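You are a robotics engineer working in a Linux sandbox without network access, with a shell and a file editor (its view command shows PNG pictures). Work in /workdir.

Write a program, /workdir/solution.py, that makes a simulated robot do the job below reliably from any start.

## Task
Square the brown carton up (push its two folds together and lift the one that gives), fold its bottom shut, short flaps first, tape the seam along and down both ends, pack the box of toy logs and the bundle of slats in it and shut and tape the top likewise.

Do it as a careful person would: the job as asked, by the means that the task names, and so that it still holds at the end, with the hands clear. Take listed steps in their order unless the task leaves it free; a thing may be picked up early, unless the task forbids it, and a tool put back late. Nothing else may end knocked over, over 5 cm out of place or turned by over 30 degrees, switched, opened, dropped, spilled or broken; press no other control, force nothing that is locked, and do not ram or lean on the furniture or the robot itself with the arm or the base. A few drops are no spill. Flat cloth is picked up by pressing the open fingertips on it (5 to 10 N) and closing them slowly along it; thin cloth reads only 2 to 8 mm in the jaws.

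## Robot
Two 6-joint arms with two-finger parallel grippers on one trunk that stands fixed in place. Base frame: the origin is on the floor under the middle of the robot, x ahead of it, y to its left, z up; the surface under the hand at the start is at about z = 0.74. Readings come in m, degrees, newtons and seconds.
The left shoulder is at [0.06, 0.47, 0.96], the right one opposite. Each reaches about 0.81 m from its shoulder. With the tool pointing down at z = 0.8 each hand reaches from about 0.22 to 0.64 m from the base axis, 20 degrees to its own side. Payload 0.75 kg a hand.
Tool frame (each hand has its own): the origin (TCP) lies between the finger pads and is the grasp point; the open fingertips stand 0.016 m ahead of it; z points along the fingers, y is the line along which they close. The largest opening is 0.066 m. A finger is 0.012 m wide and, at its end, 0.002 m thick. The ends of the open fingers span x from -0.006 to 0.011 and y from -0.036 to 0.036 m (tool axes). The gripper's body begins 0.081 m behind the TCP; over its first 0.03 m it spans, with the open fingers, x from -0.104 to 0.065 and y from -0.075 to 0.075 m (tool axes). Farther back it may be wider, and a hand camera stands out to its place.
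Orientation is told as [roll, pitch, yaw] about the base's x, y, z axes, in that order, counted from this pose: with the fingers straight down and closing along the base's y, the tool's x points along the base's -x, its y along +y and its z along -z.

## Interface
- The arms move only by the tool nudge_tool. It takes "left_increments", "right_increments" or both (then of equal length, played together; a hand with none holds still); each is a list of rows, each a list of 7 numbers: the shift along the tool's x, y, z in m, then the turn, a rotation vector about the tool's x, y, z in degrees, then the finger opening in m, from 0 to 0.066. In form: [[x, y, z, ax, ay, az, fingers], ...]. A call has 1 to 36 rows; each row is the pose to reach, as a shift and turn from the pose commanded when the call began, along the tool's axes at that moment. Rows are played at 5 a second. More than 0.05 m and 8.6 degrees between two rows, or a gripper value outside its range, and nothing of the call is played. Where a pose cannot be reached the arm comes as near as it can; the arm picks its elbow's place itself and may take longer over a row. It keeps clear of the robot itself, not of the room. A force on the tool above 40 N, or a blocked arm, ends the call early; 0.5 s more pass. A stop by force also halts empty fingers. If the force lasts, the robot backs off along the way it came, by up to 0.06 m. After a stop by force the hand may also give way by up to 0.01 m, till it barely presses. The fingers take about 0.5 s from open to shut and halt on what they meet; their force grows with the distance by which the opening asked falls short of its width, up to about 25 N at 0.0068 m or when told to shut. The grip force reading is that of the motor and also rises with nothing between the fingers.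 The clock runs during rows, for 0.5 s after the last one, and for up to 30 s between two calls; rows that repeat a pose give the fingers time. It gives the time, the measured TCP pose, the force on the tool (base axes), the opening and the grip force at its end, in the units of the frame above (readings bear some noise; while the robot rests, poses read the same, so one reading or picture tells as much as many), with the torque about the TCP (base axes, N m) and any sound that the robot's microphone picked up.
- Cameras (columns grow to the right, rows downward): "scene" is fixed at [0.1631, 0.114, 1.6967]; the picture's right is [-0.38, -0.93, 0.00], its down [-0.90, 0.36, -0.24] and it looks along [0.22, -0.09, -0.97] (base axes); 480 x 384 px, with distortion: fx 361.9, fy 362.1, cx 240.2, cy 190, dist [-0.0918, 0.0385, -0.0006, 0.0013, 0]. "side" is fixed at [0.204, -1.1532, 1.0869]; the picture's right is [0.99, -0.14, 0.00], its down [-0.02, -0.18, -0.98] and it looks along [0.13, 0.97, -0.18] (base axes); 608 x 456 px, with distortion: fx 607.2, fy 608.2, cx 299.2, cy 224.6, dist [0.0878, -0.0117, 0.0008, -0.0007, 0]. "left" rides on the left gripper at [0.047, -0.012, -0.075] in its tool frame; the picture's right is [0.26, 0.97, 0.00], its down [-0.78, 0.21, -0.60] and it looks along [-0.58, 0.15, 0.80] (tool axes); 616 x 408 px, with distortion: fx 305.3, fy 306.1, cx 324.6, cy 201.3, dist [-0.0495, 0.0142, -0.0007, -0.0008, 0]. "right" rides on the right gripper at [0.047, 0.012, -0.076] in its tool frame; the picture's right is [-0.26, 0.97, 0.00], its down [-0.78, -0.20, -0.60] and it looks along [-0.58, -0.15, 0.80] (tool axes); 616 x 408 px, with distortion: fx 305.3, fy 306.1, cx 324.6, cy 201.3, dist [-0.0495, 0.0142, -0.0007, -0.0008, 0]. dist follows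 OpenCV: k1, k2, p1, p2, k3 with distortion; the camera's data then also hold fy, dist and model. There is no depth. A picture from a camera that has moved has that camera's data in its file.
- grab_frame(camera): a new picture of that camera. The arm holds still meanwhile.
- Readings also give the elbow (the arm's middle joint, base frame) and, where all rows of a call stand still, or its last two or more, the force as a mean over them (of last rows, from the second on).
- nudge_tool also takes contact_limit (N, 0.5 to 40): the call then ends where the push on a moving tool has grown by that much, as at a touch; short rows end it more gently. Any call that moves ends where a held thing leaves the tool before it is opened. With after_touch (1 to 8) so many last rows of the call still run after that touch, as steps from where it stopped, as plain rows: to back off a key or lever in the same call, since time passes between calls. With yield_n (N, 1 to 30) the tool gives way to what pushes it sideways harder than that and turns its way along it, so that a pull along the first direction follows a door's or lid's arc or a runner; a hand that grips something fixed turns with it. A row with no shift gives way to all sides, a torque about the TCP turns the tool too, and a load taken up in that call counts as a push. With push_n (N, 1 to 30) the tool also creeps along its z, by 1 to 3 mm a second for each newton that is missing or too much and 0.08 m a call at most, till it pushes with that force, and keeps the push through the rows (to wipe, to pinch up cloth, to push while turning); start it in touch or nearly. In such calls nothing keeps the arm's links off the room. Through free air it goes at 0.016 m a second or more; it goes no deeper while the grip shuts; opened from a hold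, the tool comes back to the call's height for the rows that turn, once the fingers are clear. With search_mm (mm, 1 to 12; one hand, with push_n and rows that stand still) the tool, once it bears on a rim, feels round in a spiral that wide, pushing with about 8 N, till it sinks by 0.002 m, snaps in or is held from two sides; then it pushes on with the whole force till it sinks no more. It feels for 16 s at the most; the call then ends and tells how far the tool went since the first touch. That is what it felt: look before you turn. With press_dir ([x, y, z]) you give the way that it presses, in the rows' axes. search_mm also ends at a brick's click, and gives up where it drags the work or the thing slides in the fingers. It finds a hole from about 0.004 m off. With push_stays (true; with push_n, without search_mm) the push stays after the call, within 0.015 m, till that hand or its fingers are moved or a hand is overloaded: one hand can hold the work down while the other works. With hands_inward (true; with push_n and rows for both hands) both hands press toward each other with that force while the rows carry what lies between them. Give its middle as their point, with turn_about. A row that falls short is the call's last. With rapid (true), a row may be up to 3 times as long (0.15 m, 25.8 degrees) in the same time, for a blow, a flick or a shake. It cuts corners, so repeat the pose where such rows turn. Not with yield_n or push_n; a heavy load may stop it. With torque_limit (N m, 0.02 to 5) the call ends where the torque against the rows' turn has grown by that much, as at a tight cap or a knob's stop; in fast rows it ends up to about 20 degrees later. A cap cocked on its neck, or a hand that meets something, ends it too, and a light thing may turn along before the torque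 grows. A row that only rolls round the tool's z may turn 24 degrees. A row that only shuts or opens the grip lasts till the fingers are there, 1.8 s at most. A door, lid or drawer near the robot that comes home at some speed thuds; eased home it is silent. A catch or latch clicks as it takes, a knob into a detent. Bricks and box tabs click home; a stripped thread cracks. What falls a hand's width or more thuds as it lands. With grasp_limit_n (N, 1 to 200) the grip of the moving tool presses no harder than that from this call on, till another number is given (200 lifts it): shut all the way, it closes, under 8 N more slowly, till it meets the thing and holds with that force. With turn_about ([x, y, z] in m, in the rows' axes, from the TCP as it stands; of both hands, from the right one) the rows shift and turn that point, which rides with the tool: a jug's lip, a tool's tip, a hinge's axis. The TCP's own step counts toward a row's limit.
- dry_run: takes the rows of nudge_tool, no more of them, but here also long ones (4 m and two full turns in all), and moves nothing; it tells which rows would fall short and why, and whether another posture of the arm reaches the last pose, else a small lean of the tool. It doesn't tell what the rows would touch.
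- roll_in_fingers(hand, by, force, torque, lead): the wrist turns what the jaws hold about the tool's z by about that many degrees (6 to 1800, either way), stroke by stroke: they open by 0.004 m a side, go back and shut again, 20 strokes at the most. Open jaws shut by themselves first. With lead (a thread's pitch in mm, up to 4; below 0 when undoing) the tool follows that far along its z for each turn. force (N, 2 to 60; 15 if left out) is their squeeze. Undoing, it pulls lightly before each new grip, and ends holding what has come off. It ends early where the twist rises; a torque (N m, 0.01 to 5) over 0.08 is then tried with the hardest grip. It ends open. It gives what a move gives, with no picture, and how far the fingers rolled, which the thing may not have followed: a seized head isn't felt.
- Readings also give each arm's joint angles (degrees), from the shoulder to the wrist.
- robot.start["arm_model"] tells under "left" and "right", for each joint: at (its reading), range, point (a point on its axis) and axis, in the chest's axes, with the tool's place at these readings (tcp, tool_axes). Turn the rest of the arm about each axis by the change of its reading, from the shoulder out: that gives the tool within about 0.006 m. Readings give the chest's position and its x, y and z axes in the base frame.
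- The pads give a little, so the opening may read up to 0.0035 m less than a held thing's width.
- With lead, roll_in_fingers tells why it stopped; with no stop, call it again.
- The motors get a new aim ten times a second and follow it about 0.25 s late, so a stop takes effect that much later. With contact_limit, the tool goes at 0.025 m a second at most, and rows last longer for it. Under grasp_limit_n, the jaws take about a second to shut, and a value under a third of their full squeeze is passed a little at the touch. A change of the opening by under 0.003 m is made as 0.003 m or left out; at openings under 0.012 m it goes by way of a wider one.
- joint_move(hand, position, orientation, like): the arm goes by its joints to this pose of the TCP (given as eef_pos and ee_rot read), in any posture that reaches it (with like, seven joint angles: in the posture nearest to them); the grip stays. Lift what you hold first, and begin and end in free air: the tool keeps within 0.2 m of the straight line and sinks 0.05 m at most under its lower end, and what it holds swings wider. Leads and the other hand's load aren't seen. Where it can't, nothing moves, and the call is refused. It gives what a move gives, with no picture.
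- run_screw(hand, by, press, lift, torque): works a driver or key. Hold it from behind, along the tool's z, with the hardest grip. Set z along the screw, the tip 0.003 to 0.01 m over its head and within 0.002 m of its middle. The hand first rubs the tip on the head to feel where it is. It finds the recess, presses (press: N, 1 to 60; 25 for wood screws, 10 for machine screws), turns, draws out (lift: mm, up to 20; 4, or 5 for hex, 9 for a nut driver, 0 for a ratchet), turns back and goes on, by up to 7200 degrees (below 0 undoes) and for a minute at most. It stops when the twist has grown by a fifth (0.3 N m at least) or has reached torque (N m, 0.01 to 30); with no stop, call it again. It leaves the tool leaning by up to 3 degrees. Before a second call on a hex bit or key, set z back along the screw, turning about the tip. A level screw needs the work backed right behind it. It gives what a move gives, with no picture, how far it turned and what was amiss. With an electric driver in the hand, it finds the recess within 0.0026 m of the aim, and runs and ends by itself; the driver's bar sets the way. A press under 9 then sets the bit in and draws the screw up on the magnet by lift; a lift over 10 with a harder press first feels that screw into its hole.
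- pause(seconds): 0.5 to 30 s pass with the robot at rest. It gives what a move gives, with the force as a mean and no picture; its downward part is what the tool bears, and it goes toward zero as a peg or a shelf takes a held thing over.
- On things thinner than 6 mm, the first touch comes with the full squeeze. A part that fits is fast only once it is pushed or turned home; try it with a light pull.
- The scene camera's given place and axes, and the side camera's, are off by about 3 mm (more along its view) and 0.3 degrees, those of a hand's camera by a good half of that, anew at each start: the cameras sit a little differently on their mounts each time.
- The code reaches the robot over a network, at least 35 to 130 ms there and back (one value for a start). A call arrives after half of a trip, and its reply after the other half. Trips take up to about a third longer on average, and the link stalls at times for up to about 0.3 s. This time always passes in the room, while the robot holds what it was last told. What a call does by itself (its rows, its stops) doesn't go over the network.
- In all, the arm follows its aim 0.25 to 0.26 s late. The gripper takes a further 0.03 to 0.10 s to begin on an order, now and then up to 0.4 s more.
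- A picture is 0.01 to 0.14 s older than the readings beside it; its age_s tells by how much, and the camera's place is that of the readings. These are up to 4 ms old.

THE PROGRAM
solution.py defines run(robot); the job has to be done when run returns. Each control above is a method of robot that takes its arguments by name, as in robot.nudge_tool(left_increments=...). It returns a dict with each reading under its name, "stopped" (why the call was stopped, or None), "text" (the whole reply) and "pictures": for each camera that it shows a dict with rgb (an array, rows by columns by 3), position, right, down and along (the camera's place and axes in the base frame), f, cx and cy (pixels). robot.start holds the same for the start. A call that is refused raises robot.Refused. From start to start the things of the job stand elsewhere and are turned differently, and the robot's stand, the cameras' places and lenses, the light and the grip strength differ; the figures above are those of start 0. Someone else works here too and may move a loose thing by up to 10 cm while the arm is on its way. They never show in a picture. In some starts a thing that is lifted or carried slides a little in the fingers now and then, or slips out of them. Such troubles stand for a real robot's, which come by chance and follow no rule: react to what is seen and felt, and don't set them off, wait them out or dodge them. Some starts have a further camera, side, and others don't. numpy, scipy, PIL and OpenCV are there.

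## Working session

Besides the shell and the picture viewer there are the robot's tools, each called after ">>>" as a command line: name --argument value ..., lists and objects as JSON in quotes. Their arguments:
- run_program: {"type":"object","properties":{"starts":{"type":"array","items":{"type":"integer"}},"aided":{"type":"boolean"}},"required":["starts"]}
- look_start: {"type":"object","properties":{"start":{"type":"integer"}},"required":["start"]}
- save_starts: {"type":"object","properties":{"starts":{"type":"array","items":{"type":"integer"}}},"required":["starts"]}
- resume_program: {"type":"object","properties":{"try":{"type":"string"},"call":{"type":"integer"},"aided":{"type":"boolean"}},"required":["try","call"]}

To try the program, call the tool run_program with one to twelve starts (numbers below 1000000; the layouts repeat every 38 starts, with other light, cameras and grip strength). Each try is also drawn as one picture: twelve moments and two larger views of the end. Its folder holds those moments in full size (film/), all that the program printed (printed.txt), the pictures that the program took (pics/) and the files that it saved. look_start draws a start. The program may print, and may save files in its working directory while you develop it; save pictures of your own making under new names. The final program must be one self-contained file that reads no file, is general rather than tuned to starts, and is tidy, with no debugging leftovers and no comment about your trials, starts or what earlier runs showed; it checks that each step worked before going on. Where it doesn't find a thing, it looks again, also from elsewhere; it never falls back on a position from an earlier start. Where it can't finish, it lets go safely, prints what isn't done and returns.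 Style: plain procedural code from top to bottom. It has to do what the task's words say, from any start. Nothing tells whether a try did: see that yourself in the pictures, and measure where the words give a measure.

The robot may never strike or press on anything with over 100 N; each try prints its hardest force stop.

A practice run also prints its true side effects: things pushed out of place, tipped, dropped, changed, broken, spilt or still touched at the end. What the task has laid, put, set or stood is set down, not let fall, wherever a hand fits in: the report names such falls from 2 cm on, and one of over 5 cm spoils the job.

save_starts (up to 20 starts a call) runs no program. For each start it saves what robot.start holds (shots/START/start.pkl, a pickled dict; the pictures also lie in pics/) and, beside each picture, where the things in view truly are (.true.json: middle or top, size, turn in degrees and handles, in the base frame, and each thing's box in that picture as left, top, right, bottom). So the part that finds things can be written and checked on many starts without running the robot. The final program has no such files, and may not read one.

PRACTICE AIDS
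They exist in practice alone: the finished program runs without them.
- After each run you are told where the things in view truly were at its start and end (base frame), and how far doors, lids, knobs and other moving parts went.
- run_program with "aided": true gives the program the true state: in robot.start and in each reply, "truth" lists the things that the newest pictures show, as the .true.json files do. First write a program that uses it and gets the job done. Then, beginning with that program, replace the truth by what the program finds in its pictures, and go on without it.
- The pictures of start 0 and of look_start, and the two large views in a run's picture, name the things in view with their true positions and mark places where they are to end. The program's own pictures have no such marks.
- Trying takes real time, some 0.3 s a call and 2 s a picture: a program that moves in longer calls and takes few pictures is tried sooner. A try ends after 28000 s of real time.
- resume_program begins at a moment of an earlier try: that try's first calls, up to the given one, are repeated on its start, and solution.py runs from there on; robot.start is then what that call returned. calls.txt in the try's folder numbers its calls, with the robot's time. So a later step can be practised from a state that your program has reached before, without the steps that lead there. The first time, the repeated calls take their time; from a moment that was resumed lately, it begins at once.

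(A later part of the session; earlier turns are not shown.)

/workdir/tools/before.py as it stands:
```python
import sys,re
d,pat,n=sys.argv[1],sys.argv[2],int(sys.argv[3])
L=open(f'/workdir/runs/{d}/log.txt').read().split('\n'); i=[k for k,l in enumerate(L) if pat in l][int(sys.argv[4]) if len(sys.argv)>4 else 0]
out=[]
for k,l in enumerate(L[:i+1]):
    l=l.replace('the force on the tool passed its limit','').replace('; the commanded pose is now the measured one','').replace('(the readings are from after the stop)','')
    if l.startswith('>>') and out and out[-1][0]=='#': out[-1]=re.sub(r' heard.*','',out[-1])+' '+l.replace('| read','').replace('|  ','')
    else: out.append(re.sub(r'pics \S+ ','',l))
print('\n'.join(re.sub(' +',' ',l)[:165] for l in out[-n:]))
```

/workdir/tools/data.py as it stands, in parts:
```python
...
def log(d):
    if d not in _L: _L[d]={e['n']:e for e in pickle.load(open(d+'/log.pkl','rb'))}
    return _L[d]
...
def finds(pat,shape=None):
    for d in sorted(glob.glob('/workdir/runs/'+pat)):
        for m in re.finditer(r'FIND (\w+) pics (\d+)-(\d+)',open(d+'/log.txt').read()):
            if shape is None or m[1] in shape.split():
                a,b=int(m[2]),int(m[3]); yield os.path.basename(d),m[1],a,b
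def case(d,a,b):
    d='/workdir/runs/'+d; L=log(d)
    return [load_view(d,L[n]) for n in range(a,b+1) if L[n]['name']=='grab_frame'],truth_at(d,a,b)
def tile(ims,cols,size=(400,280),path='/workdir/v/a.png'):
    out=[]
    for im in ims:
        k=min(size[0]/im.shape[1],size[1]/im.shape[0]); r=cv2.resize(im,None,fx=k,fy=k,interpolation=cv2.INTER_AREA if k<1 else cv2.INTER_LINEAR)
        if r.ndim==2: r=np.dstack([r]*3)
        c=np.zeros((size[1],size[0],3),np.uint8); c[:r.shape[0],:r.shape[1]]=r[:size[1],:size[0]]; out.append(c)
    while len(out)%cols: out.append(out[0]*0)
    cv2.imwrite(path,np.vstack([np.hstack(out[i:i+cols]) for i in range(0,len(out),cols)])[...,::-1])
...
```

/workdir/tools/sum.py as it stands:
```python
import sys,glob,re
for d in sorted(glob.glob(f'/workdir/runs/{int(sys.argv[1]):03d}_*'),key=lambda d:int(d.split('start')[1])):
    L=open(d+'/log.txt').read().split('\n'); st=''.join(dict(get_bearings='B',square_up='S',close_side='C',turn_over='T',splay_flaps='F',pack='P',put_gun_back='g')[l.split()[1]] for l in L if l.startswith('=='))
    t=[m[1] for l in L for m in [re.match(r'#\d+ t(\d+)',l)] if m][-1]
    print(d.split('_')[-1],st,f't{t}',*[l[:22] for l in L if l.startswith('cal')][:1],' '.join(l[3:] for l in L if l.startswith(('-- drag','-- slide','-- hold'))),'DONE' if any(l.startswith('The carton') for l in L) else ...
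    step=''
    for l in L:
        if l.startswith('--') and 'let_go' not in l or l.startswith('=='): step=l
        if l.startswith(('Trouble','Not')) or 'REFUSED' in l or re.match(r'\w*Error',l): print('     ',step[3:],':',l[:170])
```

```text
truly, at the start (base frame, m): box of toy logs middle [0.394, 0.123, 0.761], turned -18.0 degrees; brown carton inside top [0.383, -0.081, 0.813], turned -79.0 degrees; bundle of slats middle [0.588, 0.141, 0.755], turned -156.0 degrees; packing scale tare button middle [0.285, 0.741, 0.899], slid to -0.0 (shut 0.0, open 0.002); packing scale middle [0.23, 0.827, 0.889], turned 0.0 degrees; brown carton back bottom flap middle [0.369, -0.226, 0.751], turned to 0.0 degrees (shut 90.0, open 0.0); brown carton back wall middle [0.449, -0.211, 0.751], turned to 178.0 degrees (shut 90.0, open 0.0); brown carton right bottom flap middle [0.38, -0.26, 0.744], turned to -0.0 degrees (shut 90.0, open 0.0); brown carton front bottom flap middle [0.342, -0.089, 0.742], turned to 0.0 degrees (shut 90.0, open 0.0); brown carton right wall middle [0.456, -0.245, 0.744], turned to 2.0 degrees (shut 90.0, open 0.0); brown carton left bottom flap middle [0.339, -0.054, 0.748], turned to 0.0 degrees (shut 90.0, open 0.0); brown carton left wall middle [0.415, -0.039, 0.748], turned to 2.0 degrees (shut 90.0, open 0.0); brown carton back top flap middle [0.529, -0.195, 0.751], turned to 0.0 degrees (shut 90.0, open 0.0); brown carton right top flap middle [0.532, -0.23, 0.744], turned to -0.0 degrees (shut 90.0, open 0.0); brown carton front top flap middle [0.502, -0.058, 0.742], turned to 0.0 degrees (shut 90.0, open 0.0); brown carton left top flap middle [0.491, -0.024, 0.748], turned to 0.0 degrees (shut 90.0, open 0.0)
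truly, at the end (base frame, m): brown carton middle [0.404, -0.104, 0.787], turned -45.0 degrees; box of toy logs middle [0.361, -0.165, 0.768], turned -45.0 degrees; brown carton inside top [0.354, -0.155, 0.748], turned -45.0 degrees; bundle of slats middle [0.363, -0.166, 0.804], turned 135.0 degrees; brown carton right top flap middle [0.403, -0.202, 0.829], turned to 89.9 degrees (shut 90.0, open 0.0); red tape gun middle [0.519, -0.422, 0.769], turned -4.0 degrees; brown carton right wall middle [0.428, -0.228, 0.787], turned to 91.7 degrees (shut 90.0, open 0.0); brown carton back top flap middle [0.325, -0.177, 0.833], turned to 89.9 degrees (shut 90.0, open 0.0); brown carton front top flap middle [0.379, -0.129, 0.833], turned to 90.2 degrees (shut 90.0, open 0.0); brown carton back wall middle [0.3, -0.203, 0.787], turned to 88.3 degrees (shut 90.0, open 0.0)
truly, parts that move: packing scale tare button slides from 0 (shut) to 2 (open) mm: -0 at the start, -0 to -0 on the way, -0 at the end; brown carton back bottom flap turns from 90 (shut) to 0 (open) degrees: 0 at the start, 0 to 90.3 on the way, 90 at the end; brown carton back wall turns from 90 (shut) to 0 (open) degrees: 178 at the start, 45 to 178 on the way, 88.3 at the end; brown carton right bottom flap turns from 90 (shut) to 0 (open) degrees: -0 at the start, -0 to 114.5 on the way, 89.7 at the end; brown carton front bottom flap turns from 90 (shut) to 0 (open) degrees: 0 at the start, 0 to 90.4 on the way, 90 at the end; brown carton right wall turns from 90 (shut) to 0 (open) degrees: 2 at the start, 2 to 135.1 on the way, 91.7 at the end; brown carton left bottom flap turns from 90 (shut) to 0 (open) degrees: 0 at the start, 0 to 125.4 on the way, 89.7 at the end; brown carton left wall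 turns from 90 (shut) to 0 (open) degrees: 2 at the start, 2 to 135.1 on the way, 91.7 at the end

start 57: the program ran to its end; ended at 735 s after 385 calls; force stops 0; side effects: none; picture: runs/103_start57/film.png
truly, at the start (base frame, m): brown carton middle [0.445, -0.086, 0.742], turned -76.0 degrees; box of toy logs middle [0.338, 0.125, 0.761], turned 75.0 degrees; brown carton inside top [0.407, -0.095, 0.813], turned -76.0 degrees; bundle of slats middle [0.486, 0.12, 0.755], turned -25.0 degrees; brown carton back bottom flap middle [0.4, -0.241, 0.751], turned to 0.0 degrees (shut 90.0, open 0.0); brown carton right bottom flap middle [0.412, -0.274, 0.744], turned to -0.0 degrees (shut 90.0, open 0.0); brown carton back wall middle [0.479, -0.222, 0.751], turned to 178.0 degrees (shut 90.0, open 0.0); brown carton front bottom flap middle [0.366, -0.105, 0.742], turned to 0.0 degrees (shut 90.0, open 0.0); brown carton right wall middle [0.487, -0.256, 0.744], turned to 2.0 degrees (shut 90.0, open 0.0); brown carton left bottom flap middle [0.362, -0.07, 0.748], turned to 0.0 degrees (shut 90.0, open 0.0); brown carton left wall middle [0.437, -0.052, 0.748], turned to 2.0 degrees (shut 90.0, open 0.0); brown carton back top flap middle [0.558, -0.202, 0.751], turned to 0.0 degrees (shut 90.0, open 0.0); brown carton right top flap middle [0.562, -0.237, 0.744], turned to -0.0 degrees (shut 90.0, open 0.0); red tape gun middle [0.445, -0.442, 0.769], turned -2.0 degrees; brown carton front top flap middle [0.524, -0.067, 0.742], turned to 0.0 degrees (shut 90.0, open 0.0); brown carton left top flap middle [0.512, -0.033, 0.748], turned to 0.0 degrees (shut 90.0, open 0.0)
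truly, at the end (base frame, m): brown carton middle [0.412, -0.098, 0.787], turned -45.0 degrees; box of toy logs middle [0.374, -0.162, 0.768], turned 135.0 degrees; brown carton inside top [0.361, -0.149, 0.748], turned -45.0 degrees; bundle of slats middle [0.375, -0.16, 0.804], turned -45.0 degrees; brown carton right top flap middle [0.411, -0.197, 0.829], turned to 89.9 degrees (shut 90.0, open 0.0); red tape gun middle [0.445, -0.447, 0.769], turned -5.0 degrees; brown carton right wall middle [0.436, -0.223, 0.787], turned to 91.6 degrees (shut 90.0, open 0.0); brown carton back top flap middle [0.333, -0.172, 0.833], turned to 89.9 degrees (shut 90.0, open 0.0); brown carton front top flap middle [0.387, -0.123, 0.833], turned to 90.2 degrees (shut 90.0, open 0.0); brown carton back wall middle [0.308, -0.197, 0.787], turned to 88.4 degrees (shut 90.0, open 0.0)
truly, parts that move: brown carton back bottom flap turns from 90 (shut) to 0 (open) degrees: 0 at the start, 0 to 90.3 on the way, 90 at the end; brown carton right bottom flap turns from 90 (shut) to 0 (open) degrees: -0 at the start, -0 to 114.9 on the way, 89.7 at the end; brown carton back wall turns from 90 (shut) to 0 (open) degrees: 178 at the start, 45 to 178 on the way, 88.4 at the end; brown carton front bottom flap turns from 90 (shut) to 0 (open) degrees: 0 at the start, 0 to 90.4 on the way, 90 at the end; brown carton right wall turns from 90 (shut) to 0 (open) degrees: 2 at the start, 2 to 135 on the way, 91.6 at the end; brown carton left bottom flap turns from 90 (shut) to 0 (open) degrees: 0 at the start, 0 to 119.4 on the way, 89.7 at the end; brown carton left wall turns from 90 (shut) to 0 (open) degrees: 2 at the start, 2 to 135 on the way, 91.6 at the end; brown carton back top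 flap turns from 90 (shut) to 0 (open) degrees: 0 at the start, -41.1 to 90.4 on the way, 89.9 at the end

start 58: the program ran to its end; ended at 2044 s after 1061 calls; force stops 55, the hardest at 40 N; side effects: none; picture: runs/103_start58/film.png
truly, at the start (base frame, m): box of toy logs middle [0.428, 0.179, 0.761], turned 10.0 degrees; brown carton inside top [0.436, -0.002, 0.813], turned -107.0 degrees; bundle of slats middle [0.567, 0.25, 0.755], turned 0.0 degrees; brown carton back bottom flap middle [0.355, -0.124, 0.751], turned to 0.0 degrees (shut 90.0, open 0.0); brown carton right bottom flap middle [0.348, -0.158, 0.744], turned to -0.0 degrees (shut 90.0, open 0.0); brown carton back wall middle [0.433, -0.148, 0.751], turned to 178.0 degrees (shut 90.0, open 0.0); brown carton front bottom flap middle [0.396, 0.01, 0.742], turned to 0.0 degrees (shut 90.0, open 0.0); brown carton right wall middle [0.422, -0.181, 0.744], turned to 2.0 degrees (shut 90.0, open 0.0); brown carton left bottom flap middle [0.411, 0.042, 0.748], turned to 0.0 degrees (shut 90.0, open 0.0); brown carton left wall middle [0.485, 0.019, 0.748], turned to 2.0 degrees (shut 90.0, open 0.0); brown carton back top flap middle [0.51, -0.172, 0.751], turned to 0.0 degrees (shut 90.0, open 0.0); brown carton right top flap middle [0.496, -0.204, 0.744], turned to -0.0 degrees (shut 90.0, open 0.0); brown carton front top flap middle [0.552, -0.038, 0.742], turned to 0.0 degrees (shut 90.0, open 0.0); brown carton left top flap middle [0.559, -0.004, 0.748], turned to 0.0 degrees (shut 90.0, open 0.0); carton leaflet middle [0.745, -0.025, 0.873], turned -81.0 degrees
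truly, at the end (base frame, m): brown carton middle [0.342, -0.217, 0.856], turned -50.0 degrees; box of toy logs middle [0.428, 0.179, 0.761], turned 10.0 degrees; brown carton inside top [0.398, -0.171, 0.896], turned -50.0 degrees; bundle of slats middle [0.567, 0.25, 0.755], turned 0.0 degrees; brown carton left bottom flap middle [0.352, -0.116, 0.9], turned to 87.0 degrees (shut 90.0, open 0.0); brown carton front bottom flap middle [0.364, -0.199, 0.924], turned to 52.4 degrees (shut 90.0, open 0.0); brown carton back bottom flap middle [0.431, -0.143, 0.924], turned to 52.4 degrees (shut 90.0, open 0.0); brown carton left wall middle [0.33, -0.089, 0.856], turned to 89.8 degrees (shut 90.0, open 0.0); brown carton right bottom flap middle [0.443, -0.226, 0.9], turned to 87.0 degrees (shut 90.0, open 0.0); brown carton back wall middle [0.453, -0.125, 0.856], turned to 90.2 degrees (shut 90.0, open 0.0); brown carton right wall middle [0.466, -0.253, 0.856], turned to 89.8 degrees (shut 90.0, open 0.0); brown carton left top flap middle [0.33, -0.089, 0.779], turned to -0.0 degrees (shut 90.0, open 0.0); brown carton front top flap middle [0.343, -0.217, 0.775], turned to 1.1 degrees (shut 90.0, open 0.0); brown carton back top flap middle [0.453, -0.125, 0.775], turned to -0.1 degrees (shut 90.0, open 0.0); red tape gun middle [0.601, -0.39, 0.769], turned 7.0 degrees; brown carton right top flap middle [0.466, -0.253, 0.779], turned to -0.0 degrees (shut 90.0, open 0.0)
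truly, parts that move: brown carton back bottom flap turns from 90 (shut) to 0 (open) degrees: 0 at the start, 0 to 90.3 on the way, 52.4 at the end; brown carton right bottom flap turns from 90 (shut) to 0 (open) degrees: -0 at the start, -0 to 122.1 on the way, 87 at the end; brown carton back wall turns from 90 (shut) to 0 (open) degrees: 178 at the start, 45 to 178 on the way, 90.2 at the end; brown carton front bottom flap turns from 90 (shut) to 0 (open) degrees: 0 at the start, 0 to 90.4 on the way, 52.4 at the end; brown carton right wall turns from 90 (shut) to 0 (open) degrees: 2 at the start, 2 to 135.1 on the way, 89.8 at the end; brown carton left bottom flap turns from 90 (shut) to 0 (open) degrees: 0 at the start, 0 to 121 on the way, 87 at the end; brown carton left wall turns from 90 (shut) to 0 (open) degrees: 2 at the start, 2 to 135.1 on the way, 89.8 at the end; brown carton back top flap turns from 90 (shut) to 0 (open) degrees: 0 at the start, -0.9 to 4.4 on the way, -0.1 at the end

start 70: the program ran to its end; ended at 769 s after 401 calls; force stops 0; side effects: none; picture: runs/103_start70/film.png
truly, at the start (base frame, m): brown carton middle [0.486, -0.078, 0.742], turned -92.0 degrees; box of toy logs middle [0.397, 0.136, 0.761], turned 109.0 degrees; brown carton inside top [0.447, -0.077, 0.813], turned -92.0 degrees; bundle of slats middle [0.575, 0.123, 0.755], turned -20.0 degrees; brown carton back bottom flap middle [0.4, -0.216, 0.751], turned to 0.0 degrees (shut 90.0, open 0.0); brown carton front bottom flap middle [0.405, -0.076, 0.742], turned to 0.0 degrees (shut 90.0, open 0.0); brown carton left bottom flap middle [0.41, -0.041, 0.748], turned to 0.0 degrees (shut 90.0, open 0.0); brown carton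 back wall middle [0.482, -0.218, 0.751], turned to 178.0 degrees (shut 90.0, open 0.0); brown carton left wall middle [0.487, -0.043, 0.748], turned to 2.0 degrees (shut 90.0, open 0.0); brown carton back top flap middle [0.563, -0.221, 0.751], turned to 0.0 degrees (shut 90.0, open 0.0); brown carton left top flap middle [0.565, -0.046, 0.748], turned to 0.0 degrees (shut 90.0, open 0.0); brown carton front top flap middle [0.568, -0.081, 0.742], turned to 0.0 degrees (shut 90.0, open 0.0)
truly, at the end (base frame, m): brown carton middle [0.447, -0.112, 0.787], turned -47.0 degrees; box of toy logs middle [0.4, -0.172, 0.768], turned 131.0 degrees; brown carton inside top [0.394, -0.161, 0.748], turned -47.0 degrees; bundle of slats middle [0.398, -0.17, 0.804], turned -48.0 degrees; brown carton right top flap middle [0.441, -0.21, 0.829], turned to 89.9 degrees (shut 90.0, open 0.0); brown carton back top flap middle [0.364, -0.181, 0.833], turned to 89.9 degrees (shut 90.0, open 0.0); brown carton right wall middle [0.464, -0.238, 0.787], turned to 92.2 degrees (shut 90.0, open 0.0); red tape gun middle [0.553, -0.421, 0.769], turned -5.0 degrees; brown carton front top flap middle [0.421, -0.137, 0.833], turned to 90.3 degrees (shut 90.0, open 0.0); brown carton back wall middle [0.338, -0.206, 0.787], turned to 87.8 degrees (shut 90.0, open 0.0); brown carton left top flap middle [0.343, -0.108, 0.829], turned to 89.9 degrees (shut 90.0, open 0.0)
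truly, parts that move: brown carton back bottom flap turns from 90 (shut) to 0 (open) degrees: 0 at the start, 0 to 90.3 on the way, 90 at the end; brown carton front bottom flap turns from 90 (shut) to 0 (open) degrees: 0 at the start, 0 to 90.4 on the way, 90 at the end; brown carton left bottom flap turns from 90 (shut) to 0 (open) degrees: 0 at the start, 0 to 125.8 on the way, 89.7 at the end; brown carton back wall turns from 90 (shut) to 0 (open) degrees: 178 at the start, 45 to 178 on the way, 87.8 at the end; brown carton left wall turns from 90 (shut) to 0 (open) degrees: 2 at the start, 2 to 135.1 on the way, 92.2 at the end; brown carton back top flap turns from 90 (shut) to 0 (open) degrees: 0 at the start, -39.8 to 90.4 on the way, 89.9 at the end; brown carton left top flap turns from 90 (shut) to 0 (open) degrees: 0 at the start, 0 to 96.7 on the way, 89.9 at the end; brown carton front top flap turns from 90 (shut) to 0 (open) degrees: 0 at the start, -34.5 to 90.3 on the way, 90.3 at the end

start 24: the program ran to its end; ended at 781 s after 405 calls; force stops 0; side effects: none; picture: runs/103_start24/film.png
truly, at the start (base frame, m): brown carton middle [0.437, -0.06, 0.742], turned -90.0 degrees; box of toy logs middle [0.316, 0.128, 0.761], turned 1.0 degrees; brown carton inside top [0.397, -0.06, 0.813], turned -90.0 degrees; bundle of slats middle [0.542, 0.13, 0.755], turned 0.0 degrees; brown carton back bottom flap middle [0.356, -0.2, 0.751], turned to 0.0 degrees (shut 90.0, open 0.0); brown carton front bottom flap middle [0.356, -0.06, 0.742], turned to 0.0 degrees (shut 90.0, open 0.0); brown carton left bottom flap middle [0.36, -0.025, 0.748], turned to 0.0 degrees (shut 90.0, open 0.0); brown carton back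 wall middle [0.437, -0.2, 0.751], turned to 178.0 degrees (shut 90.0, open 0.0); brown carton left wall middle [0.437, -0.025, 0.748], turned to 2.0 degrees (shut 90.0, open 0.0); brown carton back top flap middle [0.518, -0.2, 0.751], turned to 0.0 degrees (shut 90.0, open 0.0); brown carton front top flap middle [0.518, -0.06, 0.742], turned to 0.0 degrees (shut 90.0, open 0.0); brown carton left top flap middle [0.514, -0.025, 0.748], turned to 0.0 degrees (shut 90.0, open 0.0); red tape gun middle [0.456, -0.414, 0.769], turned 0.0 degrees
truly, at the end (base frame, m): brown carton middle [0.4, -0.115, 0.787], turned -46.0 degrees; box of toy logs middle [0.356, -0.173, 0.768], turned -45.0 degrees; brown carton inside top [0.349, -0.165, 0.748], turned -46.0 degrees; bundle of slats middle [0.355, -0.169, 0.804], turned -46.0 degrees; brown carton right top flap middle [0.398, -0.212, 0.829], turned to 89.8 degrees (shut 90.0, open 0.0); red tape gun middle [0.46, -0.411, 0.769], turned -6.0 degrees; brown carton right wall middle [0.422, -0.239, 0.787], turned to 92.4 degrees (shut 90.0, open 0.0); brown carton back top flap middle [0.319, -0.186, 0.833], turned to 89.9 degrees (shut 90.0, open 0.0); brown carton front top flap middle [0.375, -0.14, 0.833], turned to 90.1 degrees (shut 90.0, open 0.0); brown carton back wall middle [0.294, -0.211, 0.787], turned to 87.6 degrees (shut 90.0, open 0.0)
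truly, parts that move: brown carton back bottom flap turns from 90 (shut) to 0 (open) degrees: 0 at the start, 0 to 90.3 on the way, 90 at the end; brown carton front bottom flap turns from 90 (shut) to 0 (open) degrees: 0 at the start, 0 to 90.4 on the way, 90 at the end; brown carton left bottom flap turns from 90 (shut) to 0 (open) degrees: 0 at the start, 0 to 126 on the way, 89.7 at the end; brown carton back wall turns from 90 (shut) to 0 (open) degrees: 178 at the start, 45 to 178 on the way, 87.6 at the end; brown carton left wall turns from 90 (shut) to 0 (open) degrees: 2 at the start, 2 to 135.1 on the way, 92.4 at the end; brown carton back top flap turns from 90 (shut) to 0 (open) degrees: 0 at the start, -40.5 to 90.5 on the way, 89.9 at the end; brown carton front top flap turns from 90 (shut) to 0 (open) degrees: 0 at the start, -38.4 to 90.3 on the way, 90.1 at the end; brown carton left top flap turns from 90 (shut) to 0 (open) degrees: 0 at the start, 0 to 96.7 on the way, 89.8 at the end

start 25: the program ran to its end; ended at 768 s after 397 calls; force stops 0; side effects: none; picture: runs/103_start25/film.png
truly, at the start (base frame, m): box of toy logs middle [0.33, 0.11, 0.761], turned 14.0 degrees; brown carton inside top [0.435, -0.067, 0.813], turned -121.0 degrees; bundle of slats middle [0.51, 0.156, 0.755], turned 17.0 degrees; brown carton back bottom flap middle [0.328, -0.165, 0.751], turned to 0.0 degrees (shut 90.0, open 0.0); brown carton right bottom flap middle [0.313, -0.198, 0.744], turned to -0.0 degrees (shut 90.0, open 0.0); brown carton back wall middle [0.398, -0.207, 0.751], turned to 178.0 degrees (shut 90.0, open 0.0); brown carton front bottom flap middle [0.399, -0.045, 0.742], turned to 0.0 degrees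 (shut 90.0, open 0.0); brown carton right wall middle [0.379, -0.237, 0.744], turned to 2.0 degrees (shut 90.0, open 0.0); brown carton left bottom flap middle [0.42, -0.017, 0.748], turned to 0.0 degrees (shut 90.0, open 0.0); brown carton left wall middle [0.487, -0.057, 0.748], turned to 2.0 degrees (shut 90.0, open 0.0); brown carton back top flap middle [0.467, -0.249, 0.751], turned to 0.0 degrees (shut 90.0, open 0.0); brown carton right top flap middle [0.446, -0.277, 0.744], turned to -0.0 degrees (shut 90.0, open 0.0); brown carton front top flap middle [0.539, -0.128, 0.742], turned to 0.0 degrees (shut 90.0, open 0.0); brown carton left top flap middle [0.554, -0.096, 0.748], turned to 0.0 degrees (shut 90.0, open 0.0); red tape gun middle [0.433, -0.442, 0.769], turned -3.0 degrees; carton leaflet middle [0.745, -0.126, 0.873], turned -91.0 degrees
truly, at the end (base frame, m): brown carton middle [0.409, -0.104, 0.787], turned -44.0 degrees; box of toy logs middle [0.369, -0.165, 0.768], turned -43.0 degrees; brown carton inside top [0.36, -0.156, 0.748], turned -44.0 degrees; bundle of slats middle [0.372, -0.162, 0.804], turned -44.0 degrees; brown carton right top flap middle [0.411, -0.203, 0.829], turned to 89.8 degrees (shut 90.0, open 0.0); red tape gun middle [0.432, -0.436, 0.769], turned -6.0 degrees; brown carton right wall middle [0.436, -0.228, 0.787], turned to 91.6 degrees (shut 90.0, open 0.0); brown carton back top flap middle [0.332, -0.179, 0.833], turned to 89.9 degrees (shut 90.0, open 0.0); brown carton front top flap middle [0.385, -0.13, 0.833], turned to 90.1 degrees (shut 90.0, open 0.0); brown carton back wall middle [0.307, -0.205, 0.787], turned to 88.4 degrees (shut 90.0, open 0.0); brown carton right bottom flap middle [0.411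, -0.203, 0.745], turned to 89.7 degrees (shut 90.0, open 0.0)
truly, parts that move: brown carton back bottom flap turns from 90 (shut) to 0 (open) degrees: 0 at the start, 0 to 90.3 on the way, 90 at the end; brown carton right bottom flap turns from 90 (shut) to 0 (open) degrees: -0 at the start, -0 to 122.4 on the way, 89.7 at the end; brown carton back wall turns from 90 (shut) to 0 (open) degrees: 178 at the start, 45 to 178 on the way, 88.4 at the end; brown carton front bottom flap turns from 90 (shut) to 0 (open) degrees: 0 at the start, 0 to 90.4 on the way, 90 at the end; brown carton right wall turns from 90 (shut) to 0 (open) degrees: 2 at the start, 2 to 135.1 on the way, 91.6 at the end; brown carton left bottom flap turns from 90 (shut) to 0 (open) degrees: 0 at the start, 0 to 123.6 on the way, 89.7 at the end; brown carton left wall turns from 90 (shut) to 0 (open) degrees: 2 at the start, 2 to 135.1 on the way, 91.6 at the end; brown carton back top flap turns from 90 (shut) to 0 (open) degrees: 0 at the start, -40.5 to 90.4 on the way, 89.9 at the end
```

```bash
cd /workdir && python3 tools/sum.py 103 | uniq -c | cut -c1-170 | sed 's/the force on the tool passed its limit//;s/(the readings are.*//' | awk '!seen[$0]++' | head -90
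```

```text
      1 start24 BSSSSSCCgTTFFPPPPCCCg t781 cal 0.16 36 work [ 362 drag_flat slide DONE
      1       carry : Trouble: the carton has been moved
      1 start25 BSSSSCCgTTFFPPPPCCCg t768 cal 0.14 36 work [ 362 drag_flat slide DONE
      1 start34 BSSSCCgTTFFPPPPPPPCCCgggggggggggg t968 cal 0.14 36 work [ 362 drag_goods drag_goods drag_goods slide FAIL
      1       lay_gun_down : Trouble: stopped in row 3 (right hand):  at 45 N 
     12       put_gun_back : Trouble: the tape gun isn't to be seen as it should be
      1       put_gun_back : Not done: putting the tape gun back
      1 start35 BSSSSCCgTTFFPPPPPCCCg t756 cal 0.14 36 work [ 362 drag_flat drag_goods slide DONE
      1 start36 BSSSSCCCCgTTFFPPPPCCCg t1096 cal 0.12 36 work [ 362 drag_flat hold_flaps hold_flaps slide DONE
      1 start37 BSSSSCCgTTFFPPPPPPPPPCCCCCCCCCCCC t1212 cal 0.14 36 work [ 362 drag_flat drag_goods drag_goods drag_goods drag_goods drag_goods slide hold_flaps slide sli
      1       tape_seam : Trouble: no tape is coming off the roll
      1       lay_gun_down : Trouble while letting go: stopped in row 7 (right hand): the held thing left the tool; the commanded pose is now the measured one
      1       take_gun : Trouble with the tape gun: stopped in row 14 (right hand):  at 40 N 
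      1       tape_seam : Trouble: the roller finds no hold on the flaps
      9       carry : Trouble: the left arm falls short
      1       carry : Not done: shutting and taping its top, putting the tape gun back
      1 start47 BSSSSCCgTTFFPPPPCCCCg t930 cal 0.15 36 work [ 362 drag_flat slide hold_flaps DONE
      1 start48 BSSSSCCCCgTTFFPPPPCCCCg t1090 cal 0.16 36 work [ 390 drag_flat slide hold_flaps slide hold_flaps DONE
      1       tape_seam : Trouble: the roller has got stuck
      1 start51 BSSSSCCCgTTFFPPPPCCCg t926 cal 0.14 36 work [ 362 drag_flat hold_flaps slide DONE
      1 start57 BSSSSCCgTTFFPPPPCCCg t734 cal 0.15 36 work [ 362 drag_flat slide DONE
      1 start58 BSSSCCCCCCCCCCCC t2044 cal 0.17 36 work [ 386 slide hold_flaps hold_flaps hold_flaps hold_flaps hold_flaps hold_flaps hold_flaps hold_flaps hold_flaps hol
      5       take_gun : Trouble with the tape gun: stopped in row 14 (right hand):  at 40 N 
      1       take_gun : Trouble: the tape gun can't be picked up
      1       take_gun : Not done: shutting and taping its bottom, putting the tape gun down, turning the carton over, spreading its top flaps, packing the toy logs, pack
      1 start70 BSSSSCCCgTTFFPPPPCCCg t768 cal 0.14 36 work [ 395 drag_flat slide slide DONE
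```

```bash
cd /workdir && python3 tools/before.py 103_start58 "Trouble with the tape" 10; grep -E "^cal|FIND gun" runs/103_start58/log.txt | head -8 | cut -c1-160; echo; python3 tools/before.py 103_start34 "Trouble" 12; grep -A14 "Trouble: stopped" runs/103_start34/log.txt | sed 's/  */ /g' | cut -c1-170; grep -E "FIND gun|GRIP" runs/103_start34/log.txt | head -14 | sed 's/  */ /g'| cut -c1-170
```

```text
#122 t224 | r [479 -472 1164] e[1 -2 -1] a0.4 F[7 1 4] w66.0
#123 t227 | r [537 -410 950] e[2 0 12] a1.7 F[2 0 4] w66.0
#124 t227 | r [537 -410 950] e[2 0 12] a1.7 F[2 0 3] w66.0
 FIND gun [92/0/0 75/9/0] -> [ 500 -423] y6 err[-10 -5] -0.7
#127 t231 | r [479 -469 1164] e[1 1 -1] a0.4 F[1 1 -6] w66.0
#128 t234 | r [478 -470 1168] e[0 0 2] a0.2 F[5 0 1] w66.0
#129 t237 | r [535 -437 950] e[2 0 12] a1.4 F[2 1 3] w66.0
#130 t238 | r [535 -437 949] e[2 0 11] a1.3 F[3 1 3] w66.0
#131 t242 | r [531 -426 763] e[0 0 0] a0.1 F[-7 0 7] w65.8 stopped in row 14 (right hand): at 40 N 
Trouble with the tape gun: stopped in row 14 (right hand): at 40 N 
cal 0.17 36 work [ 386 -156  740] [-0.   0.1 -0.1  3.1 -2.1  2. ] [-1.  -0.1 -0.4 -0.4  4.   5.1]
  FIND gun pics 24-26 [78/5/0 76/5/0 92/1/0] -> [ 503 -427] y8 err[-7 -9] 0.7
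  FIND gun pics 50-52 [78/4/0 79/5/0 92/1/0] -> [ 504 -428] y8 err[ -6 -10] 0.9
  FIND gun pics 96-98 [79/4/0 23/3/0 93/0/0] -> [ 504 -429] y8 err[ -6 -11] 1.3
  FIND gun pics 125-126 [92/0/0 75/9/0] -> [ 500 -423] y6 err[-10  -5] -0.7
  FIND gun pics 139-140 [92/0/0 75/9/0] -> [ 500 -423] y6 err[-10  -5] -0.7
  FIND gun pics 153-154 [91/0/0 75/9/0] -> [ 499 -423] y6 err[-11  -5] -0.6
  FIND gun pics 167-168 [91/0/0 75/10/0] -> [ 499 -423] y6 err[-11  -5] -0.7

#368 t712 | r [252 -36 1084] e[0 0 1] a0.5 F[0 0 -8] w21.8 >> 140 50 15 [141 1 51]
#369 t716 | r [560 -330 1092] e[-1 0 -3] a0.2 F[-11 0 -9] w21.8
 GRIP pic 371 [ 37 1 -17] [0. 3. 0.5] true: pry -1.9 piv 0.4 roller err [-1 9 0] bt=90 ft=90 lt=90 rt=90 lw=92 | C[ 350 -154 787] y136 gun[ 541 -335 1032 138 89]
#372 t721 | l [229 -31 971] e[0 1 0] a0.1 F[1 0 -5] w66.0
-- lay_gun_down
#373 t723 | r [479 -470 1168] e[1 0 2] a0.5 F[8 0 0] w21.8
#374 t726 | r [478 -471 1166] e[0 -1 1] a0.6 F[5 -1 -4] w21.8
#375 t728 | r [400 -484 1033] e[0 1 2] a0.5 F[7 1 -2] w21.8
#376 t732 | r [404 -473 792] e[0 -1 0] a0.3 F[-3 0 2] w21.8
#377 t734 | r [403 -474 756] e[0 -1 2] a0.4 F[-7 -1 27] w21.8
#378 t735 | r [403 -474 756] e[0 0 0] a0.2 F[-3 1 16] w61.5 stopped in row 3 (right hand): at 45 N 
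Trouble: stopped in row 3 (right hand): at 45 N 
Trouble: stopped in row 3 (right hand): the force on the tool passed its limit at 45 N (the readings are from after the stop); the commanded pose is now the measured one
-- let_go
#379 t740 | r [393 -470 1051] e[0 2 -9] a1.5 F[2 1 -10] w21.8
#380 t742 | l [220 -26 1056] e[-2 0 -4] a0.6 F[-1 0 -5] w66.0
== close_side 92
#381 t744 | l [360 267 1178] e[0 -3 -2] a0.3 F[-8 4 -8] w66.0
#382 t748 | r [462 -390 1147] e[2 0 -3] a0.4 F[-11 -1 -7] w66.0 heard: thud
 FIND carton92 pics 383-385 [77/0/0 92/1/3 78/0/0] 1.4s -> [ 353 -153] y136 w87 f[88 89 91] err[ 4 -2] 0.2 || bt=90 ft=90 rt=90 | C[ 349 -151 787] y136 gun[ 437 -344 810 
 SHUT 1.02 385 True
-- is_taped
#386 t753 | l [196 -4 937] e[-1 0 -3] a0.6 F[-2 9 0] w66.0
#387 t754 | l [194 -4 857] e[-3 1 -3] a0.8 F[1 -2 3] w66.0
#389 t756 | l [195 -4 936] e[-2 1 -3] a0.6 F[0 -2 -5] w66.0
 CLOSEUP 92 left 388 [0.62 0.62 0.58 0.62 0.62]
#390 t758 | r [509 -303 938] e[0 -1 -2] a0.3 F[-12 -3 -2] w66.0
 FIND gun pics 24-26 [77/3/0 73/5/0 0/0/0] -> [ 363 -474] y-3 err[ 5 -5] 0.3
 FIND gun pics 48-50 [78/3/0 81/3/0 0/0/0] -> [ 363 -474] y-2 err[ 5 -5] 0.5
 FIND gun pics 73-75 [78/3/0 2/0/0 0/0/0] -> [ 363 -474] y-2 err[ 5 -5] 0.8
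 FIND gun pics 99-100 [76/3/0 72/7/0] -> [ 366 -471] y-2 err[ 8 -2] 1.2
 GRIP pic 109 [ 29 3 -13] [-0. 3.2 -0.4] true: pry -1.1 piv -1.2 roller err [-3 4 2] bt=-1 ft=3 lw=92 | C[ 358 -154 856] y133 gun[ 542 -361 1058 139 88]
 GRIP pic 153 [ 28 3 -12] [0. 4.7 0.2] true: pry -2.7 piv -1.7 roller err [ 0 10 2] bt=-1 ft=2 lw=92 | C[ 358 -156 856] y133 gun[ 539 -349 1102 134 90]
 FIND gun pics 174-176 [76/3/0 48/3/0 0/0/0] -> [ 363 -472] y-7 err[ 4 -5] -0.1
 FIND gun pics 295-297 [76/3/0 48/3/0 0/0/0] -> [ 363 -472] y-7 err[ 4 -5] -0.1
 FIND gun pics 321-322 [80/2/0 72/8/0] -> [ 367 -469] y-6 err[ 8 -2] 0.6
 GRIP pic 329 [ 37 3 -14] [-0. 2.8 -0.6] true: pry -1.1 piv -0.1 roller err [-4 5 -1] bt=90 ft=90 lt=90 rt=90 lw=92 | C[ 350 -153 787] y136 gun[ 548 -349 995 143 88]
 GRIP pic 371 [ 37 1 -17] [0. 3. 0.5] true: pry -1.9 piv 0.4 roller err [-1 9 0] bt=90 ft=90 lt=90 rt=90 lw=92 | C[ 350 -154 787] y136 gun[ 541 -335 1032 138 89]
 FIND gun pics 396-398 [37/3/7 9/0/11 55/1/11] -> None
 FIND gun pics 401-403 [32/3/10 0/2/9 49/14/8] -> None
 FIND gun pics 406-408 [32/5/7 0/0/0 49/3/3] -> None
```

```bash
cd /workdir/tools && python3 - <<'E'
from data import *
import re
ims=[]
for d,pat in (('103_start58','Trouble with the tape'),('103_start34','Trouble: stopped')):
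    T=open('/workdir/runs/'+d+'/log.txt').read(); i=T.index(pat)
    m=list(re.finditer(r'FIND gun pics (\d+)-(\d+)',T[:i]))[-1]; V,_=case(d,int(m[1]),int(m[2])); ims+=[v['rgb'] for v in V]
    m=list(re.finditer(r'FIND (?:gun|carton\d+) pics (\d+)-(\d+)',T[i:]))[0]; V,_=case(d,int(m[1]),int(m[2])); ims+=[V[0]['rgb']]
tile(ims,3,(500,380))
E
```

```text
(no output)
```

View /workdir/v/a.png

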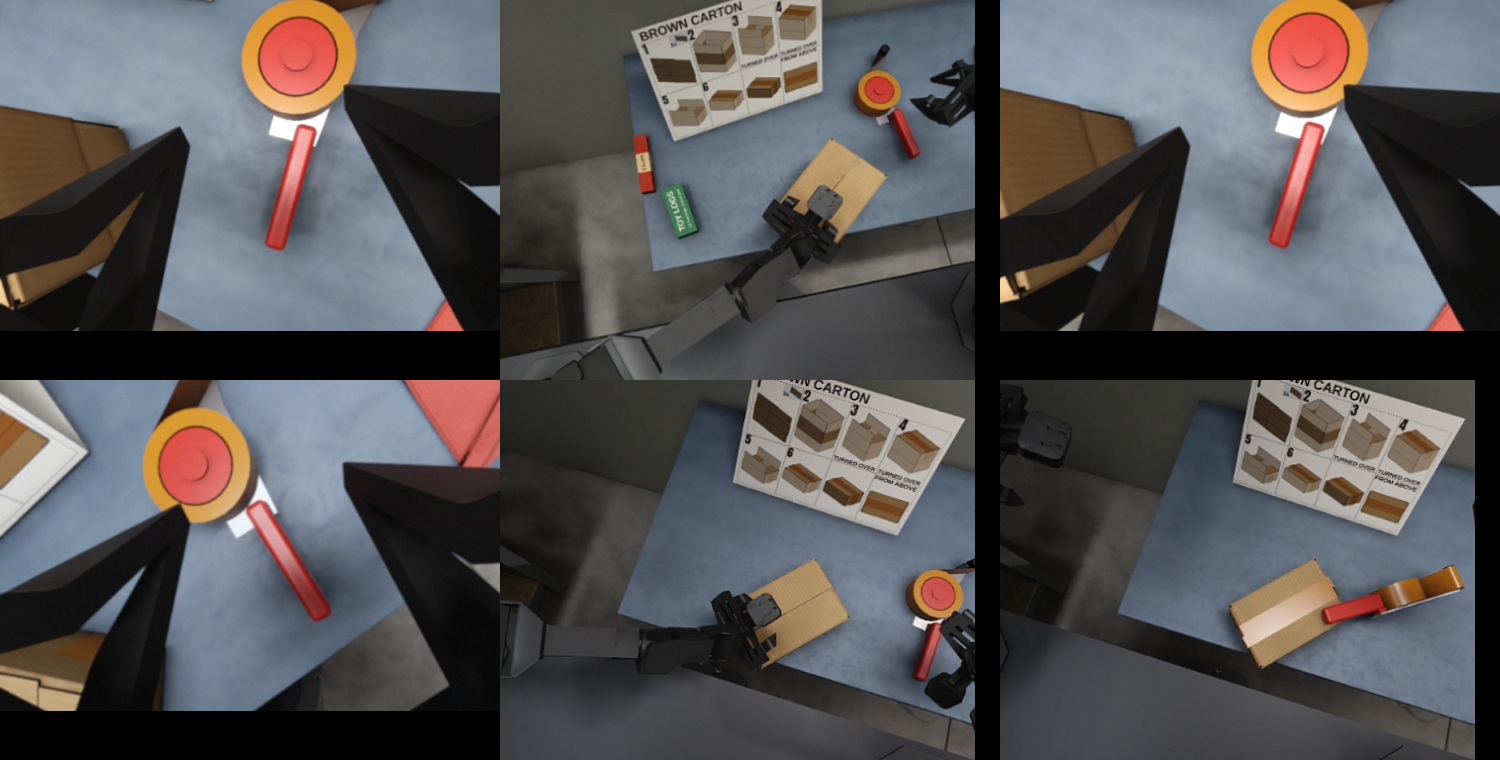

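```bash
cd /workdir && awk '/== close_side 92/{f=1} f' runs/103_start37/log.txt | grep -E "FIND|Trouble|^--|^==|out of reach|SHUT|GRIP|READY|>> -(145|101|94|87|80|70|5|112) |heard|stopped" | sed 's/the force on the tool passed its limit//;s/(the readings are.*//;s/pics [0-9-]* //;s/  */ /g' | cut -c1-200 | head -78; grep ^cal runs/103_start37/log.txt
```

```text
== close_side 92
 FIND carton92 [79/3/0 85/2/5 92/1/1] 1.3s -> [366 -86] y116 w89 f[-18 -15 -3] || bt=-17 ft=-16
 SHUT 1.07 292 True
-- is_taped
-- slide
-- carry
 READY [-2 0] -0.8
== close_side 92
 FIND carton92 [81/2/4 85/2/3 85/0/3] 1.8s -> [ 357 -150] y137 w90 f[-18 -15 -4] err[7 3] 0.1 || bt=-17 ft=-16 | C[ 350 -152 787] y137 logs[ 358 -161 768 138 0] slats[ 358 -161 804 137 0]
 SHUT 1.13 318 True
-- is_taped
 FIND gun [80/2/0 32/2/0 0/0/0] -> [ 375 -434] y-4 err[11 -2] -0.6
-- fold_short_flaps
 READY [ 4 -10] -0.8
-- fold_long_flaps
 FIND carton92 [49/0/0 93/0/0] 1.3s -> [ 353 -150] y136 w88 f[90 90 90] err[8 3] -0.8 || bt=90 ft=90 lt=90 rt=90 lw=92 | C[ 345 -154 787] y137 logs[ 354 -162 768 137 0] slats[ 354 -163 804 137 0]
 SHUT 0.99 347 True
-- take_gun
 FIND gun [80/3/0 75/7/0] -> [ 373 -430] y-3 err[9 2] 0.3
-- tape_seam
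 GRIP pic 358 [ 36 -1 -15] [-0. 3.3 -0.8] true: pry -0.8 piv -0.6 roller err [-2 5 -2] bt=90 ft=90 lt=90 rt=90 lw=92 | C[ 346 -154 787] y137 gun[ 548 -352 995 144 88]
>> -145 -38 -57 0 0 | | read [-145 -1 -40]
#365 t721 | r [579 -348 880] e[3 -5 4] a1.8 F[16 -4 -8] w22.3 heard: rip, snap, rip
#368 t724 | r [584 -352 881] e[2 -4 3] a1.2 F[17 -4 -8] w22.1 heard: snap, rip
>> -112 -2 -64 0 0 | | read [-119 1 -3]
>> -112 24 -30 | | read [-112 2 26]
#378 t744 | r [486 -263 1019] e[3 -5 -1] a1.5 F[4 -1 1] w22.0 heard: rip
>> -101 -1 -10 0 0 -3 | rip | read [-111 -4 -4]
#379 t747 | r [481 -253 1028] e[3 0 8] a2.4 F[2 1 8] w22.1 heard: rip
>> -94 -1 -10 0 0 -3 | rip | read [-91 4 9]
#380 t749 | r [461 -239 1029] e[2 0 10] a1.7 F[10 2 3] w22.0 heard: rip
>> -70 -2 -10 0 0 -5 | rip | read [-70 1 8]
>> -5 -2 -10 0 0 -5 | | read [-3 0 7]
Trouble: no tape is coming off the roll
-- let_go
-- lay_gun_down
#385 t767 | r [406 -444 1034] e[0 1 0] a0.3 F[8 5 -2] w21.8 heard: snap
#386 t769 | r [406 -445 949] e[0 0 0] a0.1 F[-3 -1 -2] w0.0 heard: thud stopped in row 7 (right hand): the held thing left the tool; the commanded pose is now the measured one
Trouble while letting go: stopped in row 7 (right hand): the held thing left the tool; the commanded pose is now the measured one
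-- let_go
== close_side 92
 FIND carton92 [92/1/0 92/2/0 93/0/0] 1.2s -> [ 347 -148] y138 w88 f[90 88 89] err[7 1] 0.5 || bt=90 ft=90 rt=90 | C[ 340 -150 787] y137 logs[ 349 -158 768 138 0] slats[ 349 -159 804 137 0] gun[ 463 -
 SHUT 1.01 393 True
-- is_taped
 FIND gun [74/3/0 78/1/0 0/0/0] -> [ 385 -436] y-26 err[14 -4] -0.8
-- hold_flaps
 READY [ 1 -1] -1.1
 FIND carton92 [50/0/0 94/0/0] 1.1s -> [ 349 -149] y137 w90 f[90 91 91] err[7 3] -0.4 || bt=90 ft=90 lt=90 rt=90 lw=92 | C[ 342 -152 787] y137
 SHUT 1.02 411 True
-- take_gun
 FIND gun [79/3/0 70/8/0] -> [ 380 -430] y-24 err[9 2] 0.9 logs[ 350 -162 768 137 0]
#417 t809 | r [409 -446 758] e[0 0 0] a0.1 F[-1 0 1] w65.9 stopped in row 14 (right hand): at 40 N 
Trouble with the tape gun: stopped in row 14 (right hand): at 40 N 
 FIND gun [83/2/0 70/7/0] -> [ 380 -430] y-24 err[9 2] 0.8
-- tape_seam
 GRIP pic 430 [ 36 0 -14] [-0. 3.3 -0.5] true: pry -1.2 piv -0.7 roller err [-3 5 -1] bt=90 ft=90 lt=90 rt=90 lw=92 | C[ 342 -153 787] y137 gun[ 545 -350 995 145 87]
>> -145 -38 -57 0 0 | | read [-145 -1 -40]
>> -101 -37 -57 0 0 | | read [-105 0 -39]
>> -94 -37 -57 0 0 | | read [-98 0 -38]
>> -112 24 -30 | | read [-111 0 26]
>> -101 -1 -10 0 0 -3 | | read [-101 -3 -3]
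>> -94 -1 -10 0 0 -3 | | read [-99 -4 -3]
>> -87 -1 -10 0 0 -3 | | read [-95 -3 -3]
#456 t877 | r [468 -247 1020] e[4 -5 0] a1.3 F[3 -1 1] w21.7 heard: rip
>> -80 -1 -10 0 0 -3 | rip | read [-90 -4 -3]
Trouble: the roller finds no hold on the flaps
-- let_go
-- lay_gun_down
#460 t890 | r [406 -444 1034] e[0 0 0] a0.4 F[7 3 -2] w21.7 heard: snap
== close_side 92
 FIND carton92 [92/1/0 88/2/0 89/0/2] 1.4s -> [ 325 -132] y139 w88 f[89 87 90] || bt=90 ft=90 rt=90 logs[ 328 -142 768 138 0] slats[ 328 -143 805 138 0] gun[ 470 -417 769 0 0]
 SHUT 1.00 467 True
-- is_taped
#469 t909 | l [162 10 861] e[0 0 0] a0.0 F[1 -3 4] w63.6 left hand out of reach, approached as far as the arm can: row 3 (row 3: the arm would meet the robot's body; short by 0.003 m and 0.0 degrees)
-- slide
-- carry
 READY [-1 -1] 1.1
#478 t919 | l [218 -32 847] e[0 0 0] a0.0 F[1 -3 4] w0.0 | r [435 -229 835] e[0 0 0] a0.1 F[3 1 3] w65.9 left hand out of reach, approached as far as the arm can: row 6 (row 6: the arm would meet the 
cal 0.14 36 work [ 362 -150  740] [-0.7 -0.3 -0.2  1.7 -1.3 -0.2] [-1.4 -0.7  0.3  3.7 -1.8 -1.9]
```

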